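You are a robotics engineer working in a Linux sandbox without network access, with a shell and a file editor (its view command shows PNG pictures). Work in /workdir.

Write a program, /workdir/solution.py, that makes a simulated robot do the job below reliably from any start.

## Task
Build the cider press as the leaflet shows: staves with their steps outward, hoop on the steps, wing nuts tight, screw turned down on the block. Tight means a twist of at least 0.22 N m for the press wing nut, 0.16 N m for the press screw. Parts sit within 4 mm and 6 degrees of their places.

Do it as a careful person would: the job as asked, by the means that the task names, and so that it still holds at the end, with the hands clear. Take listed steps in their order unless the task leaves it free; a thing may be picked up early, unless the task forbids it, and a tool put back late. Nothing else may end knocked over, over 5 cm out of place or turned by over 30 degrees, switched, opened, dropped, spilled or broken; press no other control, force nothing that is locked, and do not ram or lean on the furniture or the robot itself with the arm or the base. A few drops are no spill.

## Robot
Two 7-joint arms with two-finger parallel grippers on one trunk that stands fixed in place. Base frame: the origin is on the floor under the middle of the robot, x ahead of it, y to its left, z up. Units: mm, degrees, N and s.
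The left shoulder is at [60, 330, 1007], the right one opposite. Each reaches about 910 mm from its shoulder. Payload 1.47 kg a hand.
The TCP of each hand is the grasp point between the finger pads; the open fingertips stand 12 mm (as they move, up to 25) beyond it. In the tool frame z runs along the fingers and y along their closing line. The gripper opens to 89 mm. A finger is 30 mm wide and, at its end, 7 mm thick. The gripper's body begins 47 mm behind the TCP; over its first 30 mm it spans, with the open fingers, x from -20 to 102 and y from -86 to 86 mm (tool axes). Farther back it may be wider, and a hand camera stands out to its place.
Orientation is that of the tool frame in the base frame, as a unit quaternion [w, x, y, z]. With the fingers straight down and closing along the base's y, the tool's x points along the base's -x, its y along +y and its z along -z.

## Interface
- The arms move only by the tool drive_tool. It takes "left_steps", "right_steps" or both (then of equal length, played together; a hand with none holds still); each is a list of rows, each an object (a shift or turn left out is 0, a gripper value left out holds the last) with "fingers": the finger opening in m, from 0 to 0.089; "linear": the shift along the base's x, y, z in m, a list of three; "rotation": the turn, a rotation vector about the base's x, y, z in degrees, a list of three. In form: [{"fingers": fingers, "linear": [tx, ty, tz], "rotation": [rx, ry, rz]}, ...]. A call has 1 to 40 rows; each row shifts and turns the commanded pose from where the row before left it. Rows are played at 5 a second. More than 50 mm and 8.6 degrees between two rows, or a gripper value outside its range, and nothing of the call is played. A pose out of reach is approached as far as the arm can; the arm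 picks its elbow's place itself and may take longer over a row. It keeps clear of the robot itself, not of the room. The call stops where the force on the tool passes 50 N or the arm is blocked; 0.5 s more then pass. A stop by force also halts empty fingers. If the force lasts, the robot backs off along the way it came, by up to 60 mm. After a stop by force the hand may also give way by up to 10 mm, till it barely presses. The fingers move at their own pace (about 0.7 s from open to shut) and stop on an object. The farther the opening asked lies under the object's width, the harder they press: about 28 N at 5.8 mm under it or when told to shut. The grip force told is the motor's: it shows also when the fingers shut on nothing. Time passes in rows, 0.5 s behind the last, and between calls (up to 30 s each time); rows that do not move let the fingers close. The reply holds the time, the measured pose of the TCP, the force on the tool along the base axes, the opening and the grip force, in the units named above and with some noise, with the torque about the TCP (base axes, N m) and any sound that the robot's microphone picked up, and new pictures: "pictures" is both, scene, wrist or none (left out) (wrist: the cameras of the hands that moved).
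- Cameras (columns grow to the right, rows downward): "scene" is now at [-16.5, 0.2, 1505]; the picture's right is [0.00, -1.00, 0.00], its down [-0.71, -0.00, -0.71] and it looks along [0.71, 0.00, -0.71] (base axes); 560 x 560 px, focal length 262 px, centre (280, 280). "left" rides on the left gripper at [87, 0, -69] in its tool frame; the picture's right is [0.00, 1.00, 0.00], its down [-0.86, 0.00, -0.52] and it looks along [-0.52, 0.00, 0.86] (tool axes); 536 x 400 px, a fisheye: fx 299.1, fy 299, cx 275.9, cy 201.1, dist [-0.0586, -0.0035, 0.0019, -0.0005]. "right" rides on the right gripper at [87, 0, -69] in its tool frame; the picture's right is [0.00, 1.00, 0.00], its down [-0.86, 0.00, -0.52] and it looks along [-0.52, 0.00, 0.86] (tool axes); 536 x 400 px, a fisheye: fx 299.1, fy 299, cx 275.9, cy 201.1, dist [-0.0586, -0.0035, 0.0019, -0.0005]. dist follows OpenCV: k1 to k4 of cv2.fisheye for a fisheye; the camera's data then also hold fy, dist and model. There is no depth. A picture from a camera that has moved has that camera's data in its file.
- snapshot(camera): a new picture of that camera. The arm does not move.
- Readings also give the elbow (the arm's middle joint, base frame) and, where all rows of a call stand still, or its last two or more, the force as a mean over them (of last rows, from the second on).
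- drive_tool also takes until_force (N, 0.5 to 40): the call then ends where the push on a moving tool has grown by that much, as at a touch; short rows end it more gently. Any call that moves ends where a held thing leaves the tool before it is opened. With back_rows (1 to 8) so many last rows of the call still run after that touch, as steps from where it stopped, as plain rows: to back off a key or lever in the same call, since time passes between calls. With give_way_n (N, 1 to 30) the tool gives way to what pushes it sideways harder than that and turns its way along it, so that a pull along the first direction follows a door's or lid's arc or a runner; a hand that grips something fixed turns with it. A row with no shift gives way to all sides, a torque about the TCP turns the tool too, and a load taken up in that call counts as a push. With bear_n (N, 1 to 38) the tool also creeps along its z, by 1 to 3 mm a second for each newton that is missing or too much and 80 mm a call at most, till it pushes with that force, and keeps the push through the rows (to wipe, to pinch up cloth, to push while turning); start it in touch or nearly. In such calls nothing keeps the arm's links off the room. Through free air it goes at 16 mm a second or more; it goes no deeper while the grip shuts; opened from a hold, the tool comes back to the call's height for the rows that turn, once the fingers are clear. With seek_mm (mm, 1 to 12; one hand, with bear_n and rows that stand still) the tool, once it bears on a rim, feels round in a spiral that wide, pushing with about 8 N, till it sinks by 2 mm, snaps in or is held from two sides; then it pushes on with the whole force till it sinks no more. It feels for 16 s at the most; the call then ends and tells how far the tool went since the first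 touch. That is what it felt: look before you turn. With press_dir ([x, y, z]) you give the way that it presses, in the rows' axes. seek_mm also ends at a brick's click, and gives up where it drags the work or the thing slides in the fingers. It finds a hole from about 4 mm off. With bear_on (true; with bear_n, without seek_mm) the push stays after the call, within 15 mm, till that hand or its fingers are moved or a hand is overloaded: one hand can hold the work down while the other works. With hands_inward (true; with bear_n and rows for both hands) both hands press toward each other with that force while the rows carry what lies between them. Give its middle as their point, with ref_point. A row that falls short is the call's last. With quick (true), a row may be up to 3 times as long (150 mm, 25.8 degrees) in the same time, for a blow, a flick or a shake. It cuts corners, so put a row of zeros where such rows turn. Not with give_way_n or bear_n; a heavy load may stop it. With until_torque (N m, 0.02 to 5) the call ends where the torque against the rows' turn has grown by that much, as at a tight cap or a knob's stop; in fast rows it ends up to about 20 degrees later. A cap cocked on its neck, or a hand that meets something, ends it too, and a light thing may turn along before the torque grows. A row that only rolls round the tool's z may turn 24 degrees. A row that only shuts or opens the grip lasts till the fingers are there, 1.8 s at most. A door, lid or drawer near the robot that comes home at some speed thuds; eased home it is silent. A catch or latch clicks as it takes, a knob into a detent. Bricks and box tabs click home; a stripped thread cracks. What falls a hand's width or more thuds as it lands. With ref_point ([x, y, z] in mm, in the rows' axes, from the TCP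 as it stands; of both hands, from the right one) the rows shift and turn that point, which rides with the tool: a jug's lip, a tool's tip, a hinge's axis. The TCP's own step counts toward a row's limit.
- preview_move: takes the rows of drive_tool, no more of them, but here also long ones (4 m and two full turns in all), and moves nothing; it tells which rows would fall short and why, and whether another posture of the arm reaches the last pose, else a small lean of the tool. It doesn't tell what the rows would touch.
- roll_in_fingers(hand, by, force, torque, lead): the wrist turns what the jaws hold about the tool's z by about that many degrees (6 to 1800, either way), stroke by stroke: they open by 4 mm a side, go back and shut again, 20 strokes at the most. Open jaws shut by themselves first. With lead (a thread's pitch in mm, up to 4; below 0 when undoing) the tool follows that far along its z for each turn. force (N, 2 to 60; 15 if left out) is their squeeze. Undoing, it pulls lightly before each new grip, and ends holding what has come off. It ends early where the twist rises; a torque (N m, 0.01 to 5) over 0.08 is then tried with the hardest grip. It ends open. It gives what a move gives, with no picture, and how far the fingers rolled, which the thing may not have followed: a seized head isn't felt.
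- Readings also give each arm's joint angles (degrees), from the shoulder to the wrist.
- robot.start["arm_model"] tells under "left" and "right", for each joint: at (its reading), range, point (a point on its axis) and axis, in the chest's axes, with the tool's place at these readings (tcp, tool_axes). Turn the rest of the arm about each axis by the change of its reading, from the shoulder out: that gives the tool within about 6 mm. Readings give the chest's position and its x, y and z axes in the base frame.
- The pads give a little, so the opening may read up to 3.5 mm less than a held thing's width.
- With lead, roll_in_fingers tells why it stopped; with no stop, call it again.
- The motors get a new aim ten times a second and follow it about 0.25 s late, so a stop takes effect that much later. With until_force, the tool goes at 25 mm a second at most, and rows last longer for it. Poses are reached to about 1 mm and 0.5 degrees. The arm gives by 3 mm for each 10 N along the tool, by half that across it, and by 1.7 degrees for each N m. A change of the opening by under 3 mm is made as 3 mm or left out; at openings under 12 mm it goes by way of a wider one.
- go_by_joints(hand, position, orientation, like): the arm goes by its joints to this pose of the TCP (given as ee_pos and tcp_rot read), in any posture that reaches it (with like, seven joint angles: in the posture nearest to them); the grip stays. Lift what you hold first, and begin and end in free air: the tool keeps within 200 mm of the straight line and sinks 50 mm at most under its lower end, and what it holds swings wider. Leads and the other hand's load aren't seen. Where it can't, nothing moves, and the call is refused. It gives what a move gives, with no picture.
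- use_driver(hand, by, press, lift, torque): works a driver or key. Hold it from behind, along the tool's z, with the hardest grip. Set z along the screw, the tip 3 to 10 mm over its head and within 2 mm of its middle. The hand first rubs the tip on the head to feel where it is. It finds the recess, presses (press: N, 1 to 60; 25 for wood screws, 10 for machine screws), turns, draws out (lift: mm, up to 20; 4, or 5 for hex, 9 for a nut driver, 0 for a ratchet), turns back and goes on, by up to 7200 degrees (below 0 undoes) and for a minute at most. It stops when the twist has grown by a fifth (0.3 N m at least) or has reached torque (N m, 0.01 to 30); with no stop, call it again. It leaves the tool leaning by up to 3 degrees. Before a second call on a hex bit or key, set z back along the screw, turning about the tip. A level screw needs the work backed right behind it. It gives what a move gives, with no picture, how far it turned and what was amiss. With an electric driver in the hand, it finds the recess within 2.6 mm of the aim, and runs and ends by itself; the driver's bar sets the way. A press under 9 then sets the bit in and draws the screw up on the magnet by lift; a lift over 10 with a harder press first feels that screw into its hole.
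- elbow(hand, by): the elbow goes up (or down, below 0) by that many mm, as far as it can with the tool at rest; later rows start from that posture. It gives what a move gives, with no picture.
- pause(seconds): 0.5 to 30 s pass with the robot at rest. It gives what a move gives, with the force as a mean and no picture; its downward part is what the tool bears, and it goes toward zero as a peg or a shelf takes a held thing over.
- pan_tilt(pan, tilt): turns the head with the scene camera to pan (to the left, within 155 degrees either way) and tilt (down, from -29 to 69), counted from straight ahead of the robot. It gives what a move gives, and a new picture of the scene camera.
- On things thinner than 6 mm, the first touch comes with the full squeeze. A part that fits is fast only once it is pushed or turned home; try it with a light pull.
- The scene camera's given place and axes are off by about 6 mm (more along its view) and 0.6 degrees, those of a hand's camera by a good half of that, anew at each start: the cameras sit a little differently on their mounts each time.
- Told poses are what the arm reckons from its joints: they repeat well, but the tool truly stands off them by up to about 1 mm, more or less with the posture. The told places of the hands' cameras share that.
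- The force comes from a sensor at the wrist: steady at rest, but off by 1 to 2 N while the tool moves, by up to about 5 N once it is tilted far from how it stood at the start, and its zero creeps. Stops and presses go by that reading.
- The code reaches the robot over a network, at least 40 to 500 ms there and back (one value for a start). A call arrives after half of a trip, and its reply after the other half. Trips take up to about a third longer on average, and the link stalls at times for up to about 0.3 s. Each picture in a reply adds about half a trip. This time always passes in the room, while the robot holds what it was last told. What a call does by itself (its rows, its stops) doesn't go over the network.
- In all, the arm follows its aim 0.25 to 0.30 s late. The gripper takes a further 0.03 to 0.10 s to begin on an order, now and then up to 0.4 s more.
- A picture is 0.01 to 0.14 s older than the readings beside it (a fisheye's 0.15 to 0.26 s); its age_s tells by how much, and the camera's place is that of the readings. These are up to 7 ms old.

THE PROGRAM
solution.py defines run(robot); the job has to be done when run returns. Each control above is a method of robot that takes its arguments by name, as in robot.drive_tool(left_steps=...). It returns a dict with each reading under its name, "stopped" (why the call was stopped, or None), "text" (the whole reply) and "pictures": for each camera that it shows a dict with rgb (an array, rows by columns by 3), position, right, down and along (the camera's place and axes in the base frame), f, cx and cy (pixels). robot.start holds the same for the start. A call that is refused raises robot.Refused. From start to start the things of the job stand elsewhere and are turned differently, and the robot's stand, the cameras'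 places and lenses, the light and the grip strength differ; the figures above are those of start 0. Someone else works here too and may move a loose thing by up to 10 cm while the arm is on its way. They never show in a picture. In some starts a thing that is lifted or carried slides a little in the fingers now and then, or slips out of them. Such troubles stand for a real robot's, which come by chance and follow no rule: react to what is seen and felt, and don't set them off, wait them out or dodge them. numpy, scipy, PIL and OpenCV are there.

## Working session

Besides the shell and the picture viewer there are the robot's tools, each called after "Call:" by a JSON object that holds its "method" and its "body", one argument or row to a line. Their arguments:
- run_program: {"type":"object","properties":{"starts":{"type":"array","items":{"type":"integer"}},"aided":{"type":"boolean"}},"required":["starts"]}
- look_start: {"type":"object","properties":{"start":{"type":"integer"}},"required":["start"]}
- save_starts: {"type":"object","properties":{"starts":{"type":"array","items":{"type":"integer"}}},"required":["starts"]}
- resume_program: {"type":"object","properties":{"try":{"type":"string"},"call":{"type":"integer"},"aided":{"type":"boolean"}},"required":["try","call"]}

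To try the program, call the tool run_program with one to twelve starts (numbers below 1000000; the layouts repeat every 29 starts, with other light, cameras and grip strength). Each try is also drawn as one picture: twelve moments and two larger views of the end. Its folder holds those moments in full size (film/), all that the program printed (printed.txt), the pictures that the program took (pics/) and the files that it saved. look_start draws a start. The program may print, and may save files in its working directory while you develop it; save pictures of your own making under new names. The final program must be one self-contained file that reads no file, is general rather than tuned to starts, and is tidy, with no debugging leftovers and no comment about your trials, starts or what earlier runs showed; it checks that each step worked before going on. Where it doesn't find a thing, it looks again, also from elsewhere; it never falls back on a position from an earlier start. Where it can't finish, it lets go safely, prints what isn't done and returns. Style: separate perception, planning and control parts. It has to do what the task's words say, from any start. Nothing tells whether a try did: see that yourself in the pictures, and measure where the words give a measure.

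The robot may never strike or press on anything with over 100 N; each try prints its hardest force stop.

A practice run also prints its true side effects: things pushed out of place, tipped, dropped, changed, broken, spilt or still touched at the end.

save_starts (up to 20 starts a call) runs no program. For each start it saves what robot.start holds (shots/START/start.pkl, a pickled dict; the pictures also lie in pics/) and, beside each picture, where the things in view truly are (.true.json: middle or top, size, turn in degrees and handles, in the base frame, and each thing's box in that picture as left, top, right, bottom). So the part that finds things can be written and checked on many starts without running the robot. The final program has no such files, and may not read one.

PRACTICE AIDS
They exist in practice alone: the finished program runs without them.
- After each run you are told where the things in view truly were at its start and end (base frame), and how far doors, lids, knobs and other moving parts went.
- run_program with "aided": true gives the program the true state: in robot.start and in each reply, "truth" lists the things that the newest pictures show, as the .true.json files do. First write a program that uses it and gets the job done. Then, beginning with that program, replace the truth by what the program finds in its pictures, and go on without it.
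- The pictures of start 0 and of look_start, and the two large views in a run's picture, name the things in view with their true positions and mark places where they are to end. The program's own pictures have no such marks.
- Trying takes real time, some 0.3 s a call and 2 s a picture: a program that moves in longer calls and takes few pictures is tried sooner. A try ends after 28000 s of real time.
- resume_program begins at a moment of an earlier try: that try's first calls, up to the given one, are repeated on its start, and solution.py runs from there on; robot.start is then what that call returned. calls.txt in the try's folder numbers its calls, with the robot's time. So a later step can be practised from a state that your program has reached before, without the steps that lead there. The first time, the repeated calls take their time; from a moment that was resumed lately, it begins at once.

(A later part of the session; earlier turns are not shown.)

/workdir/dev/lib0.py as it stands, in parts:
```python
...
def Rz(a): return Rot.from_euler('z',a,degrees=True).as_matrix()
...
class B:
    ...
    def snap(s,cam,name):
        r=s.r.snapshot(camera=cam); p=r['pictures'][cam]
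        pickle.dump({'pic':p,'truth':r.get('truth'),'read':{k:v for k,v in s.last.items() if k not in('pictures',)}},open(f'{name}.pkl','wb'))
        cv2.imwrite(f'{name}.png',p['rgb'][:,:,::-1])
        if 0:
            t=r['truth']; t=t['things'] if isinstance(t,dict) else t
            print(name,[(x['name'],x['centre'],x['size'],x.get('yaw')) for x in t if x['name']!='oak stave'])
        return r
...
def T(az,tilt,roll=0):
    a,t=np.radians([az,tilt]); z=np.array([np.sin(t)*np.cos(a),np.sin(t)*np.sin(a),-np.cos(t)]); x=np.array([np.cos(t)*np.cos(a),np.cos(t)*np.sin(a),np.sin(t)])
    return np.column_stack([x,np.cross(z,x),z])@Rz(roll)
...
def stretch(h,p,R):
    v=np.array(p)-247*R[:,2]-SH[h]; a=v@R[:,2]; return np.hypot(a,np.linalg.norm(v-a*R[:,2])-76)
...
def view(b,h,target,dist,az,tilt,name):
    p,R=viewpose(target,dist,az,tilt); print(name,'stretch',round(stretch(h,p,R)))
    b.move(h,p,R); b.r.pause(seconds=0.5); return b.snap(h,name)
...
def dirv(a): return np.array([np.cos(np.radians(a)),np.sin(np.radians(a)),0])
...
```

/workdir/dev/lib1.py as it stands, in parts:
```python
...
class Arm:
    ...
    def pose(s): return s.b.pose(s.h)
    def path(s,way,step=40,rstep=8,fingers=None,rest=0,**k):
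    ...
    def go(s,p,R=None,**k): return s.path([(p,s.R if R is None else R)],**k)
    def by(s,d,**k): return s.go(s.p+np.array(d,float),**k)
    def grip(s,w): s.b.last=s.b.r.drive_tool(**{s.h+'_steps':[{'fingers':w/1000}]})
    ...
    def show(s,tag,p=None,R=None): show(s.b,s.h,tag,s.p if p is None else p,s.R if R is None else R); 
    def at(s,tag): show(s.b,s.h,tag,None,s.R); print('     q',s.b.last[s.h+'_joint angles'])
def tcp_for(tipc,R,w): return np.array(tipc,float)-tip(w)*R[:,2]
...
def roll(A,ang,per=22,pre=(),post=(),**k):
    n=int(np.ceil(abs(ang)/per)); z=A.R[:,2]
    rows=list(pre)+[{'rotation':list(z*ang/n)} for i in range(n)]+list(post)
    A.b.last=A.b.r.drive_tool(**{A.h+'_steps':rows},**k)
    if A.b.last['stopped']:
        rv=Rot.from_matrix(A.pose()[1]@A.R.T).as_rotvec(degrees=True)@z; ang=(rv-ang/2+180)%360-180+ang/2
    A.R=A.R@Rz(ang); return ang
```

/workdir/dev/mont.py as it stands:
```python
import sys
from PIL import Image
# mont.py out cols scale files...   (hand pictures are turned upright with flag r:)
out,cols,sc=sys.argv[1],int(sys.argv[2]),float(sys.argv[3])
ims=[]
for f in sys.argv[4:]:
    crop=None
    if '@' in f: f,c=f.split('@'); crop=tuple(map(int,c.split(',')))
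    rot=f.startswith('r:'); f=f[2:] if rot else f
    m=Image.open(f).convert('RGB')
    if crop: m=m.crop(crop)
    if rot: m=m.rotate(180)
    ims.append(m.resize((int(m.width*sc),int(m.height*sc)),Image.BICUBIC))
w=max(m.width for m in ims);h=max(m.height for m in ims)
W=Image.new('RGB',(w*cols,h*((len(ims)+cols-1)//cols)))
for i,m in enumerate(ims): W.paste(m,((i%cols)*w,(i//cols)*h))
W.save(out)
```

Call:
{"method": "resume_program", "body": {
  "try": "009_start1",
  "call": 134
}}

```text
start 1: the program ran to its end; ended at 258 s after 29 calls; force stops 0; side effects: none; picture: runs/011_start1/film.png
truly, at the start (base frame, mm): oak stave middle [551.0, 302.0, 806.0], turned -92.0 degrees; oak stave middle [597.0, 301.0, 806.0], turned -92.0 degrees; oak stave middle [643.0, 299.0, 806.0], turned -92.0 degrees; oak stave middle [549.0, 250.0, 806.0], turned -92.0 degrees; oak stave middle [595.0, 249.0, 806.0], turned -92.0 degrees; oak stave middle [641.0, 247.0, 806.0], turned -92.0 degrees; oak stave middle [599.0, -189.0, 806.0], turned -113.0 degrees; oak stave middle [642.0, -208.0, 806.0], turned -113.0 degrees; oak stave middle [684.0, -226.0, 806.0], turned -113.0 degrees; oak stave middle [579.0, -237.0, 806.0], turned -113.0 degrees; oak stave middle [621.0, -255.0, 806.0], turned -113.0 degrees; oak stave middle [663.0, -274.0, 806.0], turned -113.0 degrees; basket hoop middle [793.0, 288.0, 751.0], turned -92.0 degrees; pressing block middle [803.0, -237.0, 805.0], turned -86.0 degrees; crossbeam middle [558.0, 33.0, 753.0], turned -101.0 degrees; brass collar middle [582.0, 400.0, 744.0], turned -59.0 degrees
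truly, at the end (base frame, mm): oak stave middle [551.0, 302.0, 806.0], turned -92.0 degrees; oak stave middle [597.0, 301.0, 806.0], turned -92.0 degrees; oak stave middle [595.0, 249.0, 806.0], turned -92.0 degrees; oak stave middle [641.0, 247.0, 806.0], turned -92.0 degrees; oak stave middle [599.0, -189.0, 806.0], turned -113.0 degrees; oak stave middle [642.0, -208.0, 806.0], turned -113.0 degrees; oak stave middle [684.0, -226.0, 806.0], turned -113.0 degrees; oak stave middle [579.0, -237.0, 806.0], turned -113.0 degrees; oak stave middle [621.0, -255.0, 806.0], turned -113.0 degrees; oak stave middle [663.0, -274.0, 806.0], turned -113.0 degrees; basket hoop middle [793.0, 288.0, 751.0], turned -92.0 degrees; pressing block middle [736.0, 6.0, 845.0], turned -81.0 degrees; crossbeam middle [745.0, 9.0, 943.0], turned -90.0 degrees; brass collar middle [745.0, -112.0, 960.0], turned -85.0 degrees; press wing nut middle [745.0, -112.0, 976.0], turned -52.0 degrees; press screw middle [704.0, -396.0, 801.0], turned -70.0 degrees
back az -33.4 F [ 0.2  1.  -0.1] M [-0.13  0.   -0.04] axial -0.047 13.2 0.0 []
-5 az -35.9 F [ 0.1  1.1 -0.3] M [-0.14 -0.02 -0.05] axial -0.058 13.2 0.2 []
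-2 az -39.1 F [ 0.2  0.4 -0.1] M [-0.05  0.01 -0.02] axial -0.023 13.2 0.0 []
1 az -41.9 F [ 0.4  0.8 -0.2] M [-0.09  0.02 -0.04] axial -0.045 13.2 0.1 []
4 az -45.0 F [ 0.3  0.5 -0.3] M [-0.06  0.01 -0.03] axial -0.033 13.2 0.0 []
7 az -48.0 F [ 0.4  0.5 -0.3] M [-0.05  0.04 -0.03] axial -0.033 13.2 0.1 []
10 az -50.8 F [ 0.6  2.2 -0.4] M [-0.06 -0.01  0.  ] axial -0.016 13.7 0.5 []
13 az -53.9 F [ 0.1  1.2 -0.4] M [-0.14 -0.01 -0.06] axial -0.068 13.9 0.0 []
16 az -56.8 F [1.2 1.  0. ] M [-0.07  0.05 -0.02] axial -0.026 14.4 0.4 []
19 az -59.6 F [ 1.   1.9 -0.1] M [-0.06 -0.03 -0.01] axial -0.023 14.4 0.6 []
22 az -61.7 F [2.4 2.7 0. ] M [-0.17  0.    0.49] axial 0.473 15.1 17.1 []
25 az -64.6 F [0.5 3.2 0.5] M [-0.19  0.05  0.58] axial 0.559 16.3 18.0 []
28 az -67.3 F [2.4 3.3 0.2] M [-0.14  0.06  0.54] axial 0.518 18.0 18.0 []
31 az -70.1 F [1.6 3.2 1.4] M [-0.14  0.01  0.54] axial 0.518 19.2 18.7 []
34 az -72.8 F [1.6 4.5 1.7] M [-0.21  0.08  0.78] axial 0.748 19.9 27.7 []
37 az -75.7 F [1.5 4.7 1.2] M [-0.3  -0.03  0.76] axial 0.726 19.9 28.1 []
40 az -78.3 F [1.6 5.3 0.9] M [-0.19  0.04  0.88] axial 0.841 20.9 27.4 []
43 az -81.3 F [2.5 5.1 1.1] M [-0.04  0.06  0.88] axial 0.84 22.1 28.6 []
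46 az -84.2 F [3.2 6.2 0.2] M [-0.08  0.03  0.82] axial 0.77 23.3 27.4 []
49 az -86.9 F [3.2 6.2 0.9] M [-0.09  0.11  0.84] axial 0.788 24.0 27.8 []
52 az -89.8 F [6.2 7.2 0. ] M [-0.11 -0.06  0.81] axial 0.741 24.7 27.9 []
55 az -92.8 F [6.7 8.  1.4] M [-0.01  0.01  0.87] axial 0.79 25.7 28.3 []
58 az -95.9 F [6.7 9.2 0.9] M [-0.02 -0.07  0.85] axial 0.762 26.4 27.5 []
61 az -98.7 F [ 6.2 10.2  0.7] M [-0.12 -0.1   0.8 ] axial 0.701 27.1 28.0 []
64 az -103.0 F [-0.9  1.6  0.3] M [-0.1  -0.01 -0.04] axial -0.053 13.9 0.6 ['stopped in row 3 (right hand): the held thing left the tool; the commanded pose is now the measured one']
```

```bash
cd /workdir
cat > dev/e9.py <<'EOF'
def run(robot):
    b=B(robot); L=Arm(b,'left'); A=Arm(b,'right'); C=np.array([745,9.8,0])
    L.go(L.p+[-100,150,120],T(-20,60)); 
    s=np.array([704.2,-396.3,749]); R=T(-71,33); g=tcp_for(s+86*Z+6*dirv(-71),R,21)
    A.by([-40,-40,40]); A.go(g+100*Z,R); b.snap('right','s0'); A.go(g,step=20,until_force=4); A.grip(0); A.at('grip'); A.by([0,0,50],step=10); A.at('up'); b.snap('right','s1'); A.by([0,0,200])
    Q=Rz(71+26); R=Q@R; d=Q@(g-s); print(stretch('right',C+d+975*Z,R))
    A.path([([640,-150,1105],Rz(-40)@R),([660,-10,1085],R),(C+d+970*Z,R)]); A.go(C+d+959*Z,rest=1); A.show('hover'); b.snap('right','s2')
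    view(b,'left',C+990*Z,260,-45,100,'s3')
    A.by([0,0,-50],step=2,until_force=4); A.at('down'); print(A.pose()[0]-d); b.snap('left','s4')
EOF
cat dev/lib0.py dev/lib1.py dev/e9.py > solution.py
```

```text
(no output)
```

Call:
{"method": "resume_program", "body": {
  "try": "010_start1",
  "call": 140
}}

```text
start 1: the program ran to its end; ended at 259 s after 17 calls; force stops 0; side effects: cider screw is still touched; picture: runs/012_start1/film.png
truly, at the start (base frame, mm): oak stave middle [551.0, 302.0, 806.0], turned -92.0 degrees; oak stave middle [597.0, 301.0, 806.0], turned -92.0 degrees; oak stave middle [643.0, 299.0, 806.0], turned -92.0 degrees; oak stave middle [549.0, 250.0, 806.0], turned -92.0 degrees; oak stave middle [595.0, 249.0, 806.0], turned -92.0 degrees; oak stave middle [641.0, 247.0, 806.0], turned -92.0 degrees; oak stave middle [599.0, -189.0, 806.0], turned -113.0 degrees; oak stave middle [642.0, -208.0, 806.0], turned -113.0 degrees; oak stave middle [684.0, -226.0, 806.0], turned -113.0 degrees; oak stave middle [579.0, -237.0, 806.0], turned -113.0 degrees; oak stave middle [621.0, -255.0, 806.0], turned -113.0 degrees; oak stave middle [663.0, -274.0, 806.0], turned -113.0 degrees; basket hoop middle [793.0, 288.0, 751.0], turned -92.0 degrees; pressing block middle [803.0, -237.0, 805.0], turned -86.0 degrees; crossbeam middle [558.0, 33.0, 753.0], turned -101.0 degrees; brass collar middle [582.0, 400.0, 744.0], turned -59.0 degrees
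truly, at the end (base frame, mm): oak stave middle [551.0, 302.0, 806.0], turned -92.0 degrees; oak stave middle [597.0, 301.0, 806.0], turned -92.0 degrees; oak stave middle [643.0, 299.0, 806.0], turned -92.0 degrees; oak stave middle [549.0, 250.0, 806.0], turned -92.0 degrees; oak stave middle [595.0, 249.0, 806.0], turned -92.0 degrees; oak stave middle [641.0, 247.0, 806.0], turned -92.0 degrees; oak stave middle [599.0, -189.0, 806.0], turned -113.0 degrees; oak stave middle [642.0, -208.0, 806.0], turned -113.0 degrees; oak stave middle [684.0, -226.0, 806.0], turned -113.0 degrees; oak stave middle [579.0, -237.0, 806.0], turned -113.0 degrees; oak stave middle [621.0, -255.0, 806.0], turned -113.0 degrees; oak stave middle [663.0, -274.0, 806.0], turned -113.0 degrees; basket hoop middle [793.0, 288.0, 751.0], turned -92.0 degrees; pressing block middle [736.0, 6.0, 845.0], turned -81.0 degrees; crossbeam middle [745.0, 9.0, 943.0], turned -90.0 degrees; brass collar middle [582.0, 400.0, 744.0], turned -59.0 degrees
grip t 241.4 p [ 701.6 -389.7  856.4] r [ 0.34  0.04 -0.14] F [-1.1, 0.9, 0.4] M [-0.08, -0.15, 0.05] w 22.1 27.3 
     q [18.1, 36.5, -18.8, 92.9, -28.6, 46.6, 93.8]
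up t 243.0 p [ 701.8 -389.8  905.7] r [ 0.34  0.04 -0.14] F [-0.6, 0.7, -1.3] M [-0.07, -0.1, 0.0] w 22.1 28.4 
     q [18.3, 32.5, -18.7, 90.8, -27.6, 52.0, 90.5]
608.4072403967772
hover t 251.3 p [ 0.08 -0.64  0.17] r [ 0.02  0.22 -0.18] F [0.0, 0.8, -1.4] M [-0.09, -0.02, -0.07] w 22.1 27.4 
s3 stretch 357
left to [ 632.2  122.6 1010. ] err [ 0.3 -0.1  0.4] 0.46 [122.4, -89.7, -102.4, 132.4, -39.4, -35.7, -59.1] [1.5, -2.1, 1.7]
down t 259.3 p [ 738.8    5.8 1031.5] r [-0.06  0.21 -0.32] F [0.1, 1.0, -0.6] M [-0.16, -0.03, -0.1] w 22.1 27.5 stopped in row 19 (right hand): the force on the tool changed by as much as was asked; the commanded pose now lies on the row's line, as far along as the tool got
    ["stopped in row 19 (right hand): the force on the tool changed by as much as was asked; the commanded pose now lies on the row's line, as far along as the tool got"]
     q [23.6, 34.5, 4.1, 71.7, -3.9, 41.0, 2.7]
[745.68   9.16 924.47]
```

```bash
cd /workdir; tail -2 runs/012_start1/calls.txt; cat > dev/e10.py <<'EOF'
def run(robot):
    b=B(robot); L=Arm(b,'left'); A=Arm(b,'right'); P=np.array([745,9.8,0])
    def rep(t):
        l=b.last; p,R=A.pose(); F=np.array(l['right_contact_force']); M=np.array(l['right_wrist_torque'])
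        print(t,l['time'],'az',round(np.degrees(np.arctan2(R[1,0],R[0,0])),1),'F',F,'M',M,'axial',round(M[2]+np.cross(p-P,F)[2]/1000,3),l['right_grip_width'],l['right_grasp_force'],[x[:60] for x in l['text'].split('\n') if not x.startswith(('left','right','time','chest','head'))])
    A.grip(50); rep('open'); b.snap('left','x0')
    R=T(26,26); zt=1020.5-9; gap=27
    def spot(): return tcp_for(P+zt*Z+4*dirv(26),R,gap)
    print(stretch('right',spot(),R))
    A.go(spot(),R); A.grip(gap); got=roll(A,100,per=15,until_torque=.15); rep(got); b.snap('left','x1')
    for i in range(22):
        A.grip(89); A.by([0,0,18]); got=roll(A,-180); zt-=1.2; A.go(spot()); A.grip(gap); rep('fork')
        got=roll(A,180,per=15,until_torque=.15); rep(got)
        if i%2==0 or got<170: b.snap('left',f'x{i+2}')
        if got<170: break
    print(b.last['right_joint angles'])
EOF
cat dev/lib0.py dev/lib1.py dev/e10.py > solution.py
```

```text
156 259.3 s drive_tool
157 259.4 s snapshot
```

Call:
{"method": "resume_program", "body": {
  "try": "012_start1",
  "call": 156
}}

```text
start 1: the program ran to its end; ended at 398 s after 85 calls; force stops 0; side effects: none; picture: runs/013_start1/film.png
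truly, at the start (base frame, mm): oak stave middle [551.0, 302.0, 806.0], turned -92.0 degrees; oak stave middle [597.0, 301.0, 806.0], turned -92.0 degrees; oak stave middle [643.0, 299.0, 806.0], turned -92.0 degrees; oak stave middle [549.0, 250.0, 806.0], turned -92.0 degrees; oak stave middle [595.0, 249.0, 806.0], turned -92.0 degrees; oak stave middle [641.0, 247.0, 806.0], turned -92.0 degrees; oak stave middle [599.0, -189.0, 806.0], turned -113.0 degrees; oak stave middle [642.0, -208.0, 806.0], turned -113.0 degrees; oak stave middle [684.0, -226.0, 806.0], turned -113.0 degrees; oak stave middle [579.0, -237.0, 806.0], turned -113.0 degrees; oak stave middle [621.0, -255.0, 806.0], turned -113.0 degrees; oak stave middle [663.0, -274.0, 806.0], turned -113.0 degrees; basket hoop middle [793.0, 288.0, 751.0], turned -92.0 degrees; pressing block middle [803.0, -237.0, 805.0], turned -86.0 degrees; crossbeam middle [558.0, 33.0, 753.0], turned -101.0 degrees; brass collar middle [582.0, 400.0, 744.0], turned -59.0 degrees
truly, at the end (base frame, mm): oak stave middle [551.0, 302.0, 806.0], turned -92.0 degrees; oak stave middle [597.0, 301.0, 806.0], turned -92.0 degrees; oak stave middle [643.0, 299.0, 806.0], turned -92.0 degrees; oak stave middle [549.0, 250.0, 806.0], turned -92.0 degrees; oak stave middle [595.0, 249.0, 806.0], turned -92.0 degrees; oak stave middle [641.0, 247.0, 806.0], turned -92.0 degrees; oak stave middle [599.0, -189.0, 806.0], turned -113.0 degrees; oak stave middle [642.0, -208.0, 806.0], turned -113.0 degrees; oak stave middle [684.0, -226.0, 806.0], turned -113.0 degrees; oak stave middle [579.0, -237.0, 806.0], turned -113.0 degrees; oak stave middle [621.0, -255.0, 806.0], turned -113.0 degrees; oak stave middle [663.0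, -274.0, 806.0], turned -113.0 degrees; basket hoop middle [793.0, 288.0, 751.0], turned -92.0 degrees; pressing block middle [736.0, 6.0, 845.0], turned -81.0 degrees; crossbeam middle [745.0, 9.0, 943.0], turned -90.0 degrees; brass collar middle [582.0, 400.0, 744.0], turned -59.0 degrees
open 260.5 az 25.8 F [ 0.3  0.9 -0.4] M [-0.08 -0.02 -0.07] axial -0.074 49.7 0.2 []
619.8413951906296
100 264.7 az -73.1 F [ 1.3  1.3 -2.2] M [-0.12  0.01 -0.03] axial -0.036 27.1 1.9 []
fork 271.8 az 107.1 F [1.8 1.1 0.6] M [-0.07 -0.06 -0.04] axial -0.041 27.1 1.1 []
180 274.9 az -72.8 F [ 1.1  1.4 -1.8] M [-0.09  0.06  0.  ] axial -0.007 27.6 1.5 []
fork 282.1 az 107.2 F [1.4 1.4 0.4] M [-0.11 -0.03 -0.06] axial -0.064 27.6 1.2 []
180 285.1 az -73.1 F [ 1.8  1.7 -1.5] M [-0.09  0.08  0.  ] axial -0.008 27.6 2.0 []
fork 292.5 az 107.1 F [2.3 1.  1.7] M [-0.1  -0.01 -0.05] axial -0.048 27.1 1.4 []
180 295.7 az -72.8 F [ 0.9  2.2 -1.9] M [-0.2   0.02 -0.06] axial -0.072 27.1 2.0 []
fork 303.1 az 107.1 F [3.  1.7 1.2] M [-0.1   0.03 -0.03] axial -0.03 27.1 1.6 []
180 306.6 az -73.1 F [ 2.9  2.9 -0.3] M [-0.08  0.01 -0.02] axial -0.033 27.6 2.8 []
fork 313.4 az 107.3 F [2.5 1.9 1. ] M [-0.16  0.03 -0.08] axial -0.085 27.1 1.3 []
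180 316.6 az -72.8 F [ 0.9  2.1 -0.9] M [-0.12  0.02 -0.03] axial -0.041 27.1 2.4 []
fork 324.2 az 107.3 F [2.7 1.6 0.9] M [-0.1   0.05 -0.05] axial -0.052 27.1 1.6 []
180 327.7 az -72.8 F [ 2.7  2.8 -1.6] M [-0.16  0.02 -0.03] axial -0.044 27.6 2.4 []
fork 336.3 az 107.2 F [3.2 2.4 0.5] M [-0.17  0.01 -0.06] axial -0.065 27.1 1.8 []
180 339.3 az -72.6 F [ 3.2  3.  -1.2] M [-0.06 -0.03 -0.02] axial -0.033 27.6 2.5 []
fork 346.8 az 107.3 F [3.7 2.2 0.3] M [-0.1   0.   -0.06] axial -0.06 27.1 1.8 []
180 350.8 az -72.6 F [5.1 2.4 0.5] M [-0.12  0.02 -0.07] axial -0.069 27.6 1.9 []
fork 359.2 az 107.5 F [4.2 2.3 0.5] M [-0.08  0.02 -0.05] axial -0.05 27.1 1.5 []
180 363.0 az -72.8 F [ 6.4  5.4 -0.7] M [-0.2  -0.04 -0.03] axial -0.057 26.4 13.3 []
fork 370.5 az 107.5 F [3.8 2.4 0.7] M [-0.1   0.01 -0.06] axial -0.064 28.1 1.3 []
180 374.1 az -72.6 F [4.1 2.8 0.1] M [-0.12  0.01 -0.07] axial -0.076 27.6 1.6 []
fork 381.9 az 107.4 F [4.1 2.5 0.5] M [-0.09 -0.04 -0.06] axial -0.064 27.1 1.9 []
180 385.8 az -72.4 F [ 6.9  5.2 -0.8] M [-0.09 -0.04  0.02] axial -0.009 26.4 12.6 []
fork 394.8 az 107.4 F [4.  2.4 0.6] M [-0.11  0.01 -0.06] axial -0.062 27.1 2.0 []
90.00989696561146 397.5 az 14.9 F [ 0.6  1.4 -0.3] M [-0.15  0.02 -0.09] axial -0.097 26.9 0.0 ['stopped in row 8 (right hand): the torque grew by the amount']
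[31.7, 40.9, -9.2, 59.8, 7.6, 53.9, 7.0]
```

```bash
cd /workdir; R=runs/013_start1; ls $R/*.png | tr '\n' ' '; tail -2 $R/calls.txt; python3 dev/mont.py v/a.png 4 1.8 runs/012_start1/s1.png@150,150,400,400 runs/012_start1/s3.png@150,70,400,320 $R/{x0,x1,x4,x8,x12,x13}.png@150,70,400,320
```

```text
runs/013_start1/film.png runs/013_start1/x0.png runs/013_start1/x1.png runs/013_start1/x10.png runs/013_start1/x12.png runs/013_start1/x13.png runs/013_start1/x2.png runs/013_start1/x4.png runs/013_start1/x6.png runs/013_start1/x8.png 240 397.5 s drive_tool
241 397.6 s snapshot
```

View /workdir/v/a.png

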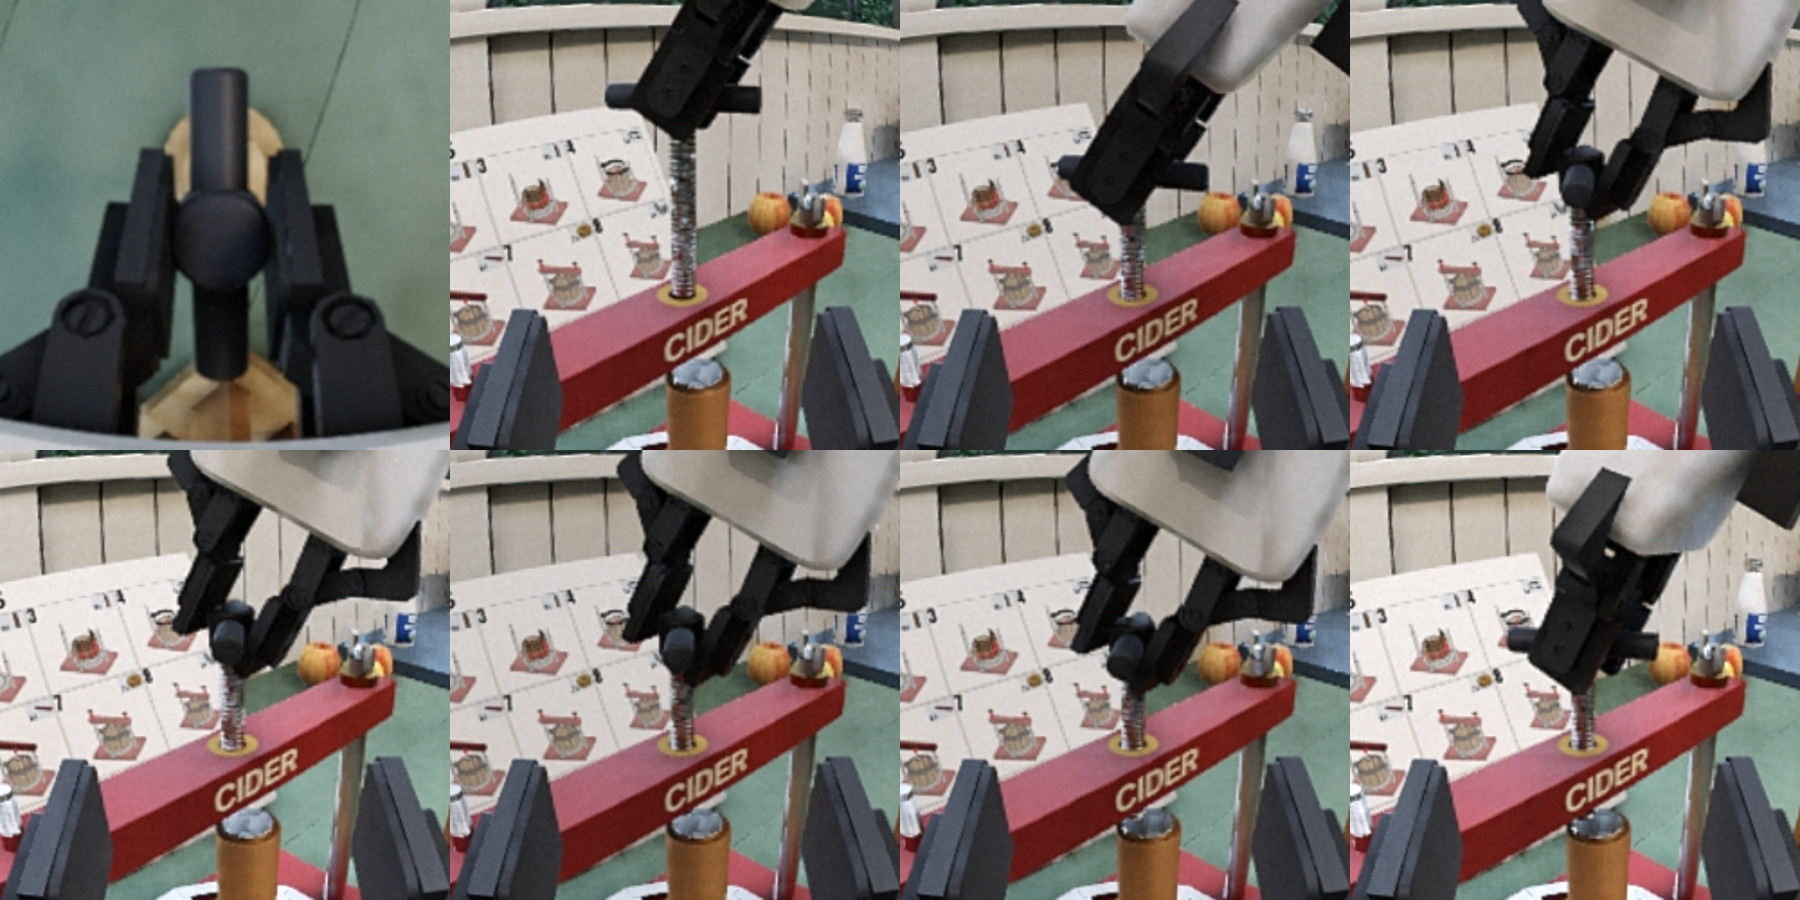

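```bash
cd /workdir && ls && ls dev && wc -l dev/*.py
```

```text
dev
pics
runs
shots
solution.py
start0
v
cal004.npy
cam.py
e1.py
e10.py
e2.py
e3.py
e4.py
e5.py
e6.py
e7.py
e8.py
e9.py
kin.py
lib0.py
lib1.py
meas.py
mont.py
   36 dev/cam.py
   14 dev/e1.py
   16 dev/e10.py
   26 dev/e2.py
   21 dev/e3.py
   15 dev/e4.py
   14 dev/e5.py
    9 dev/e6.py
   10 dev/e7.py
    9 dev/e8.py
    9 dev/e9.py
   30 dev/kin.py
   72 dev/lib0.py
   47 dev/lib1.py
   26 dev/meas.py
   17 dev/mont.py
  371 total
```

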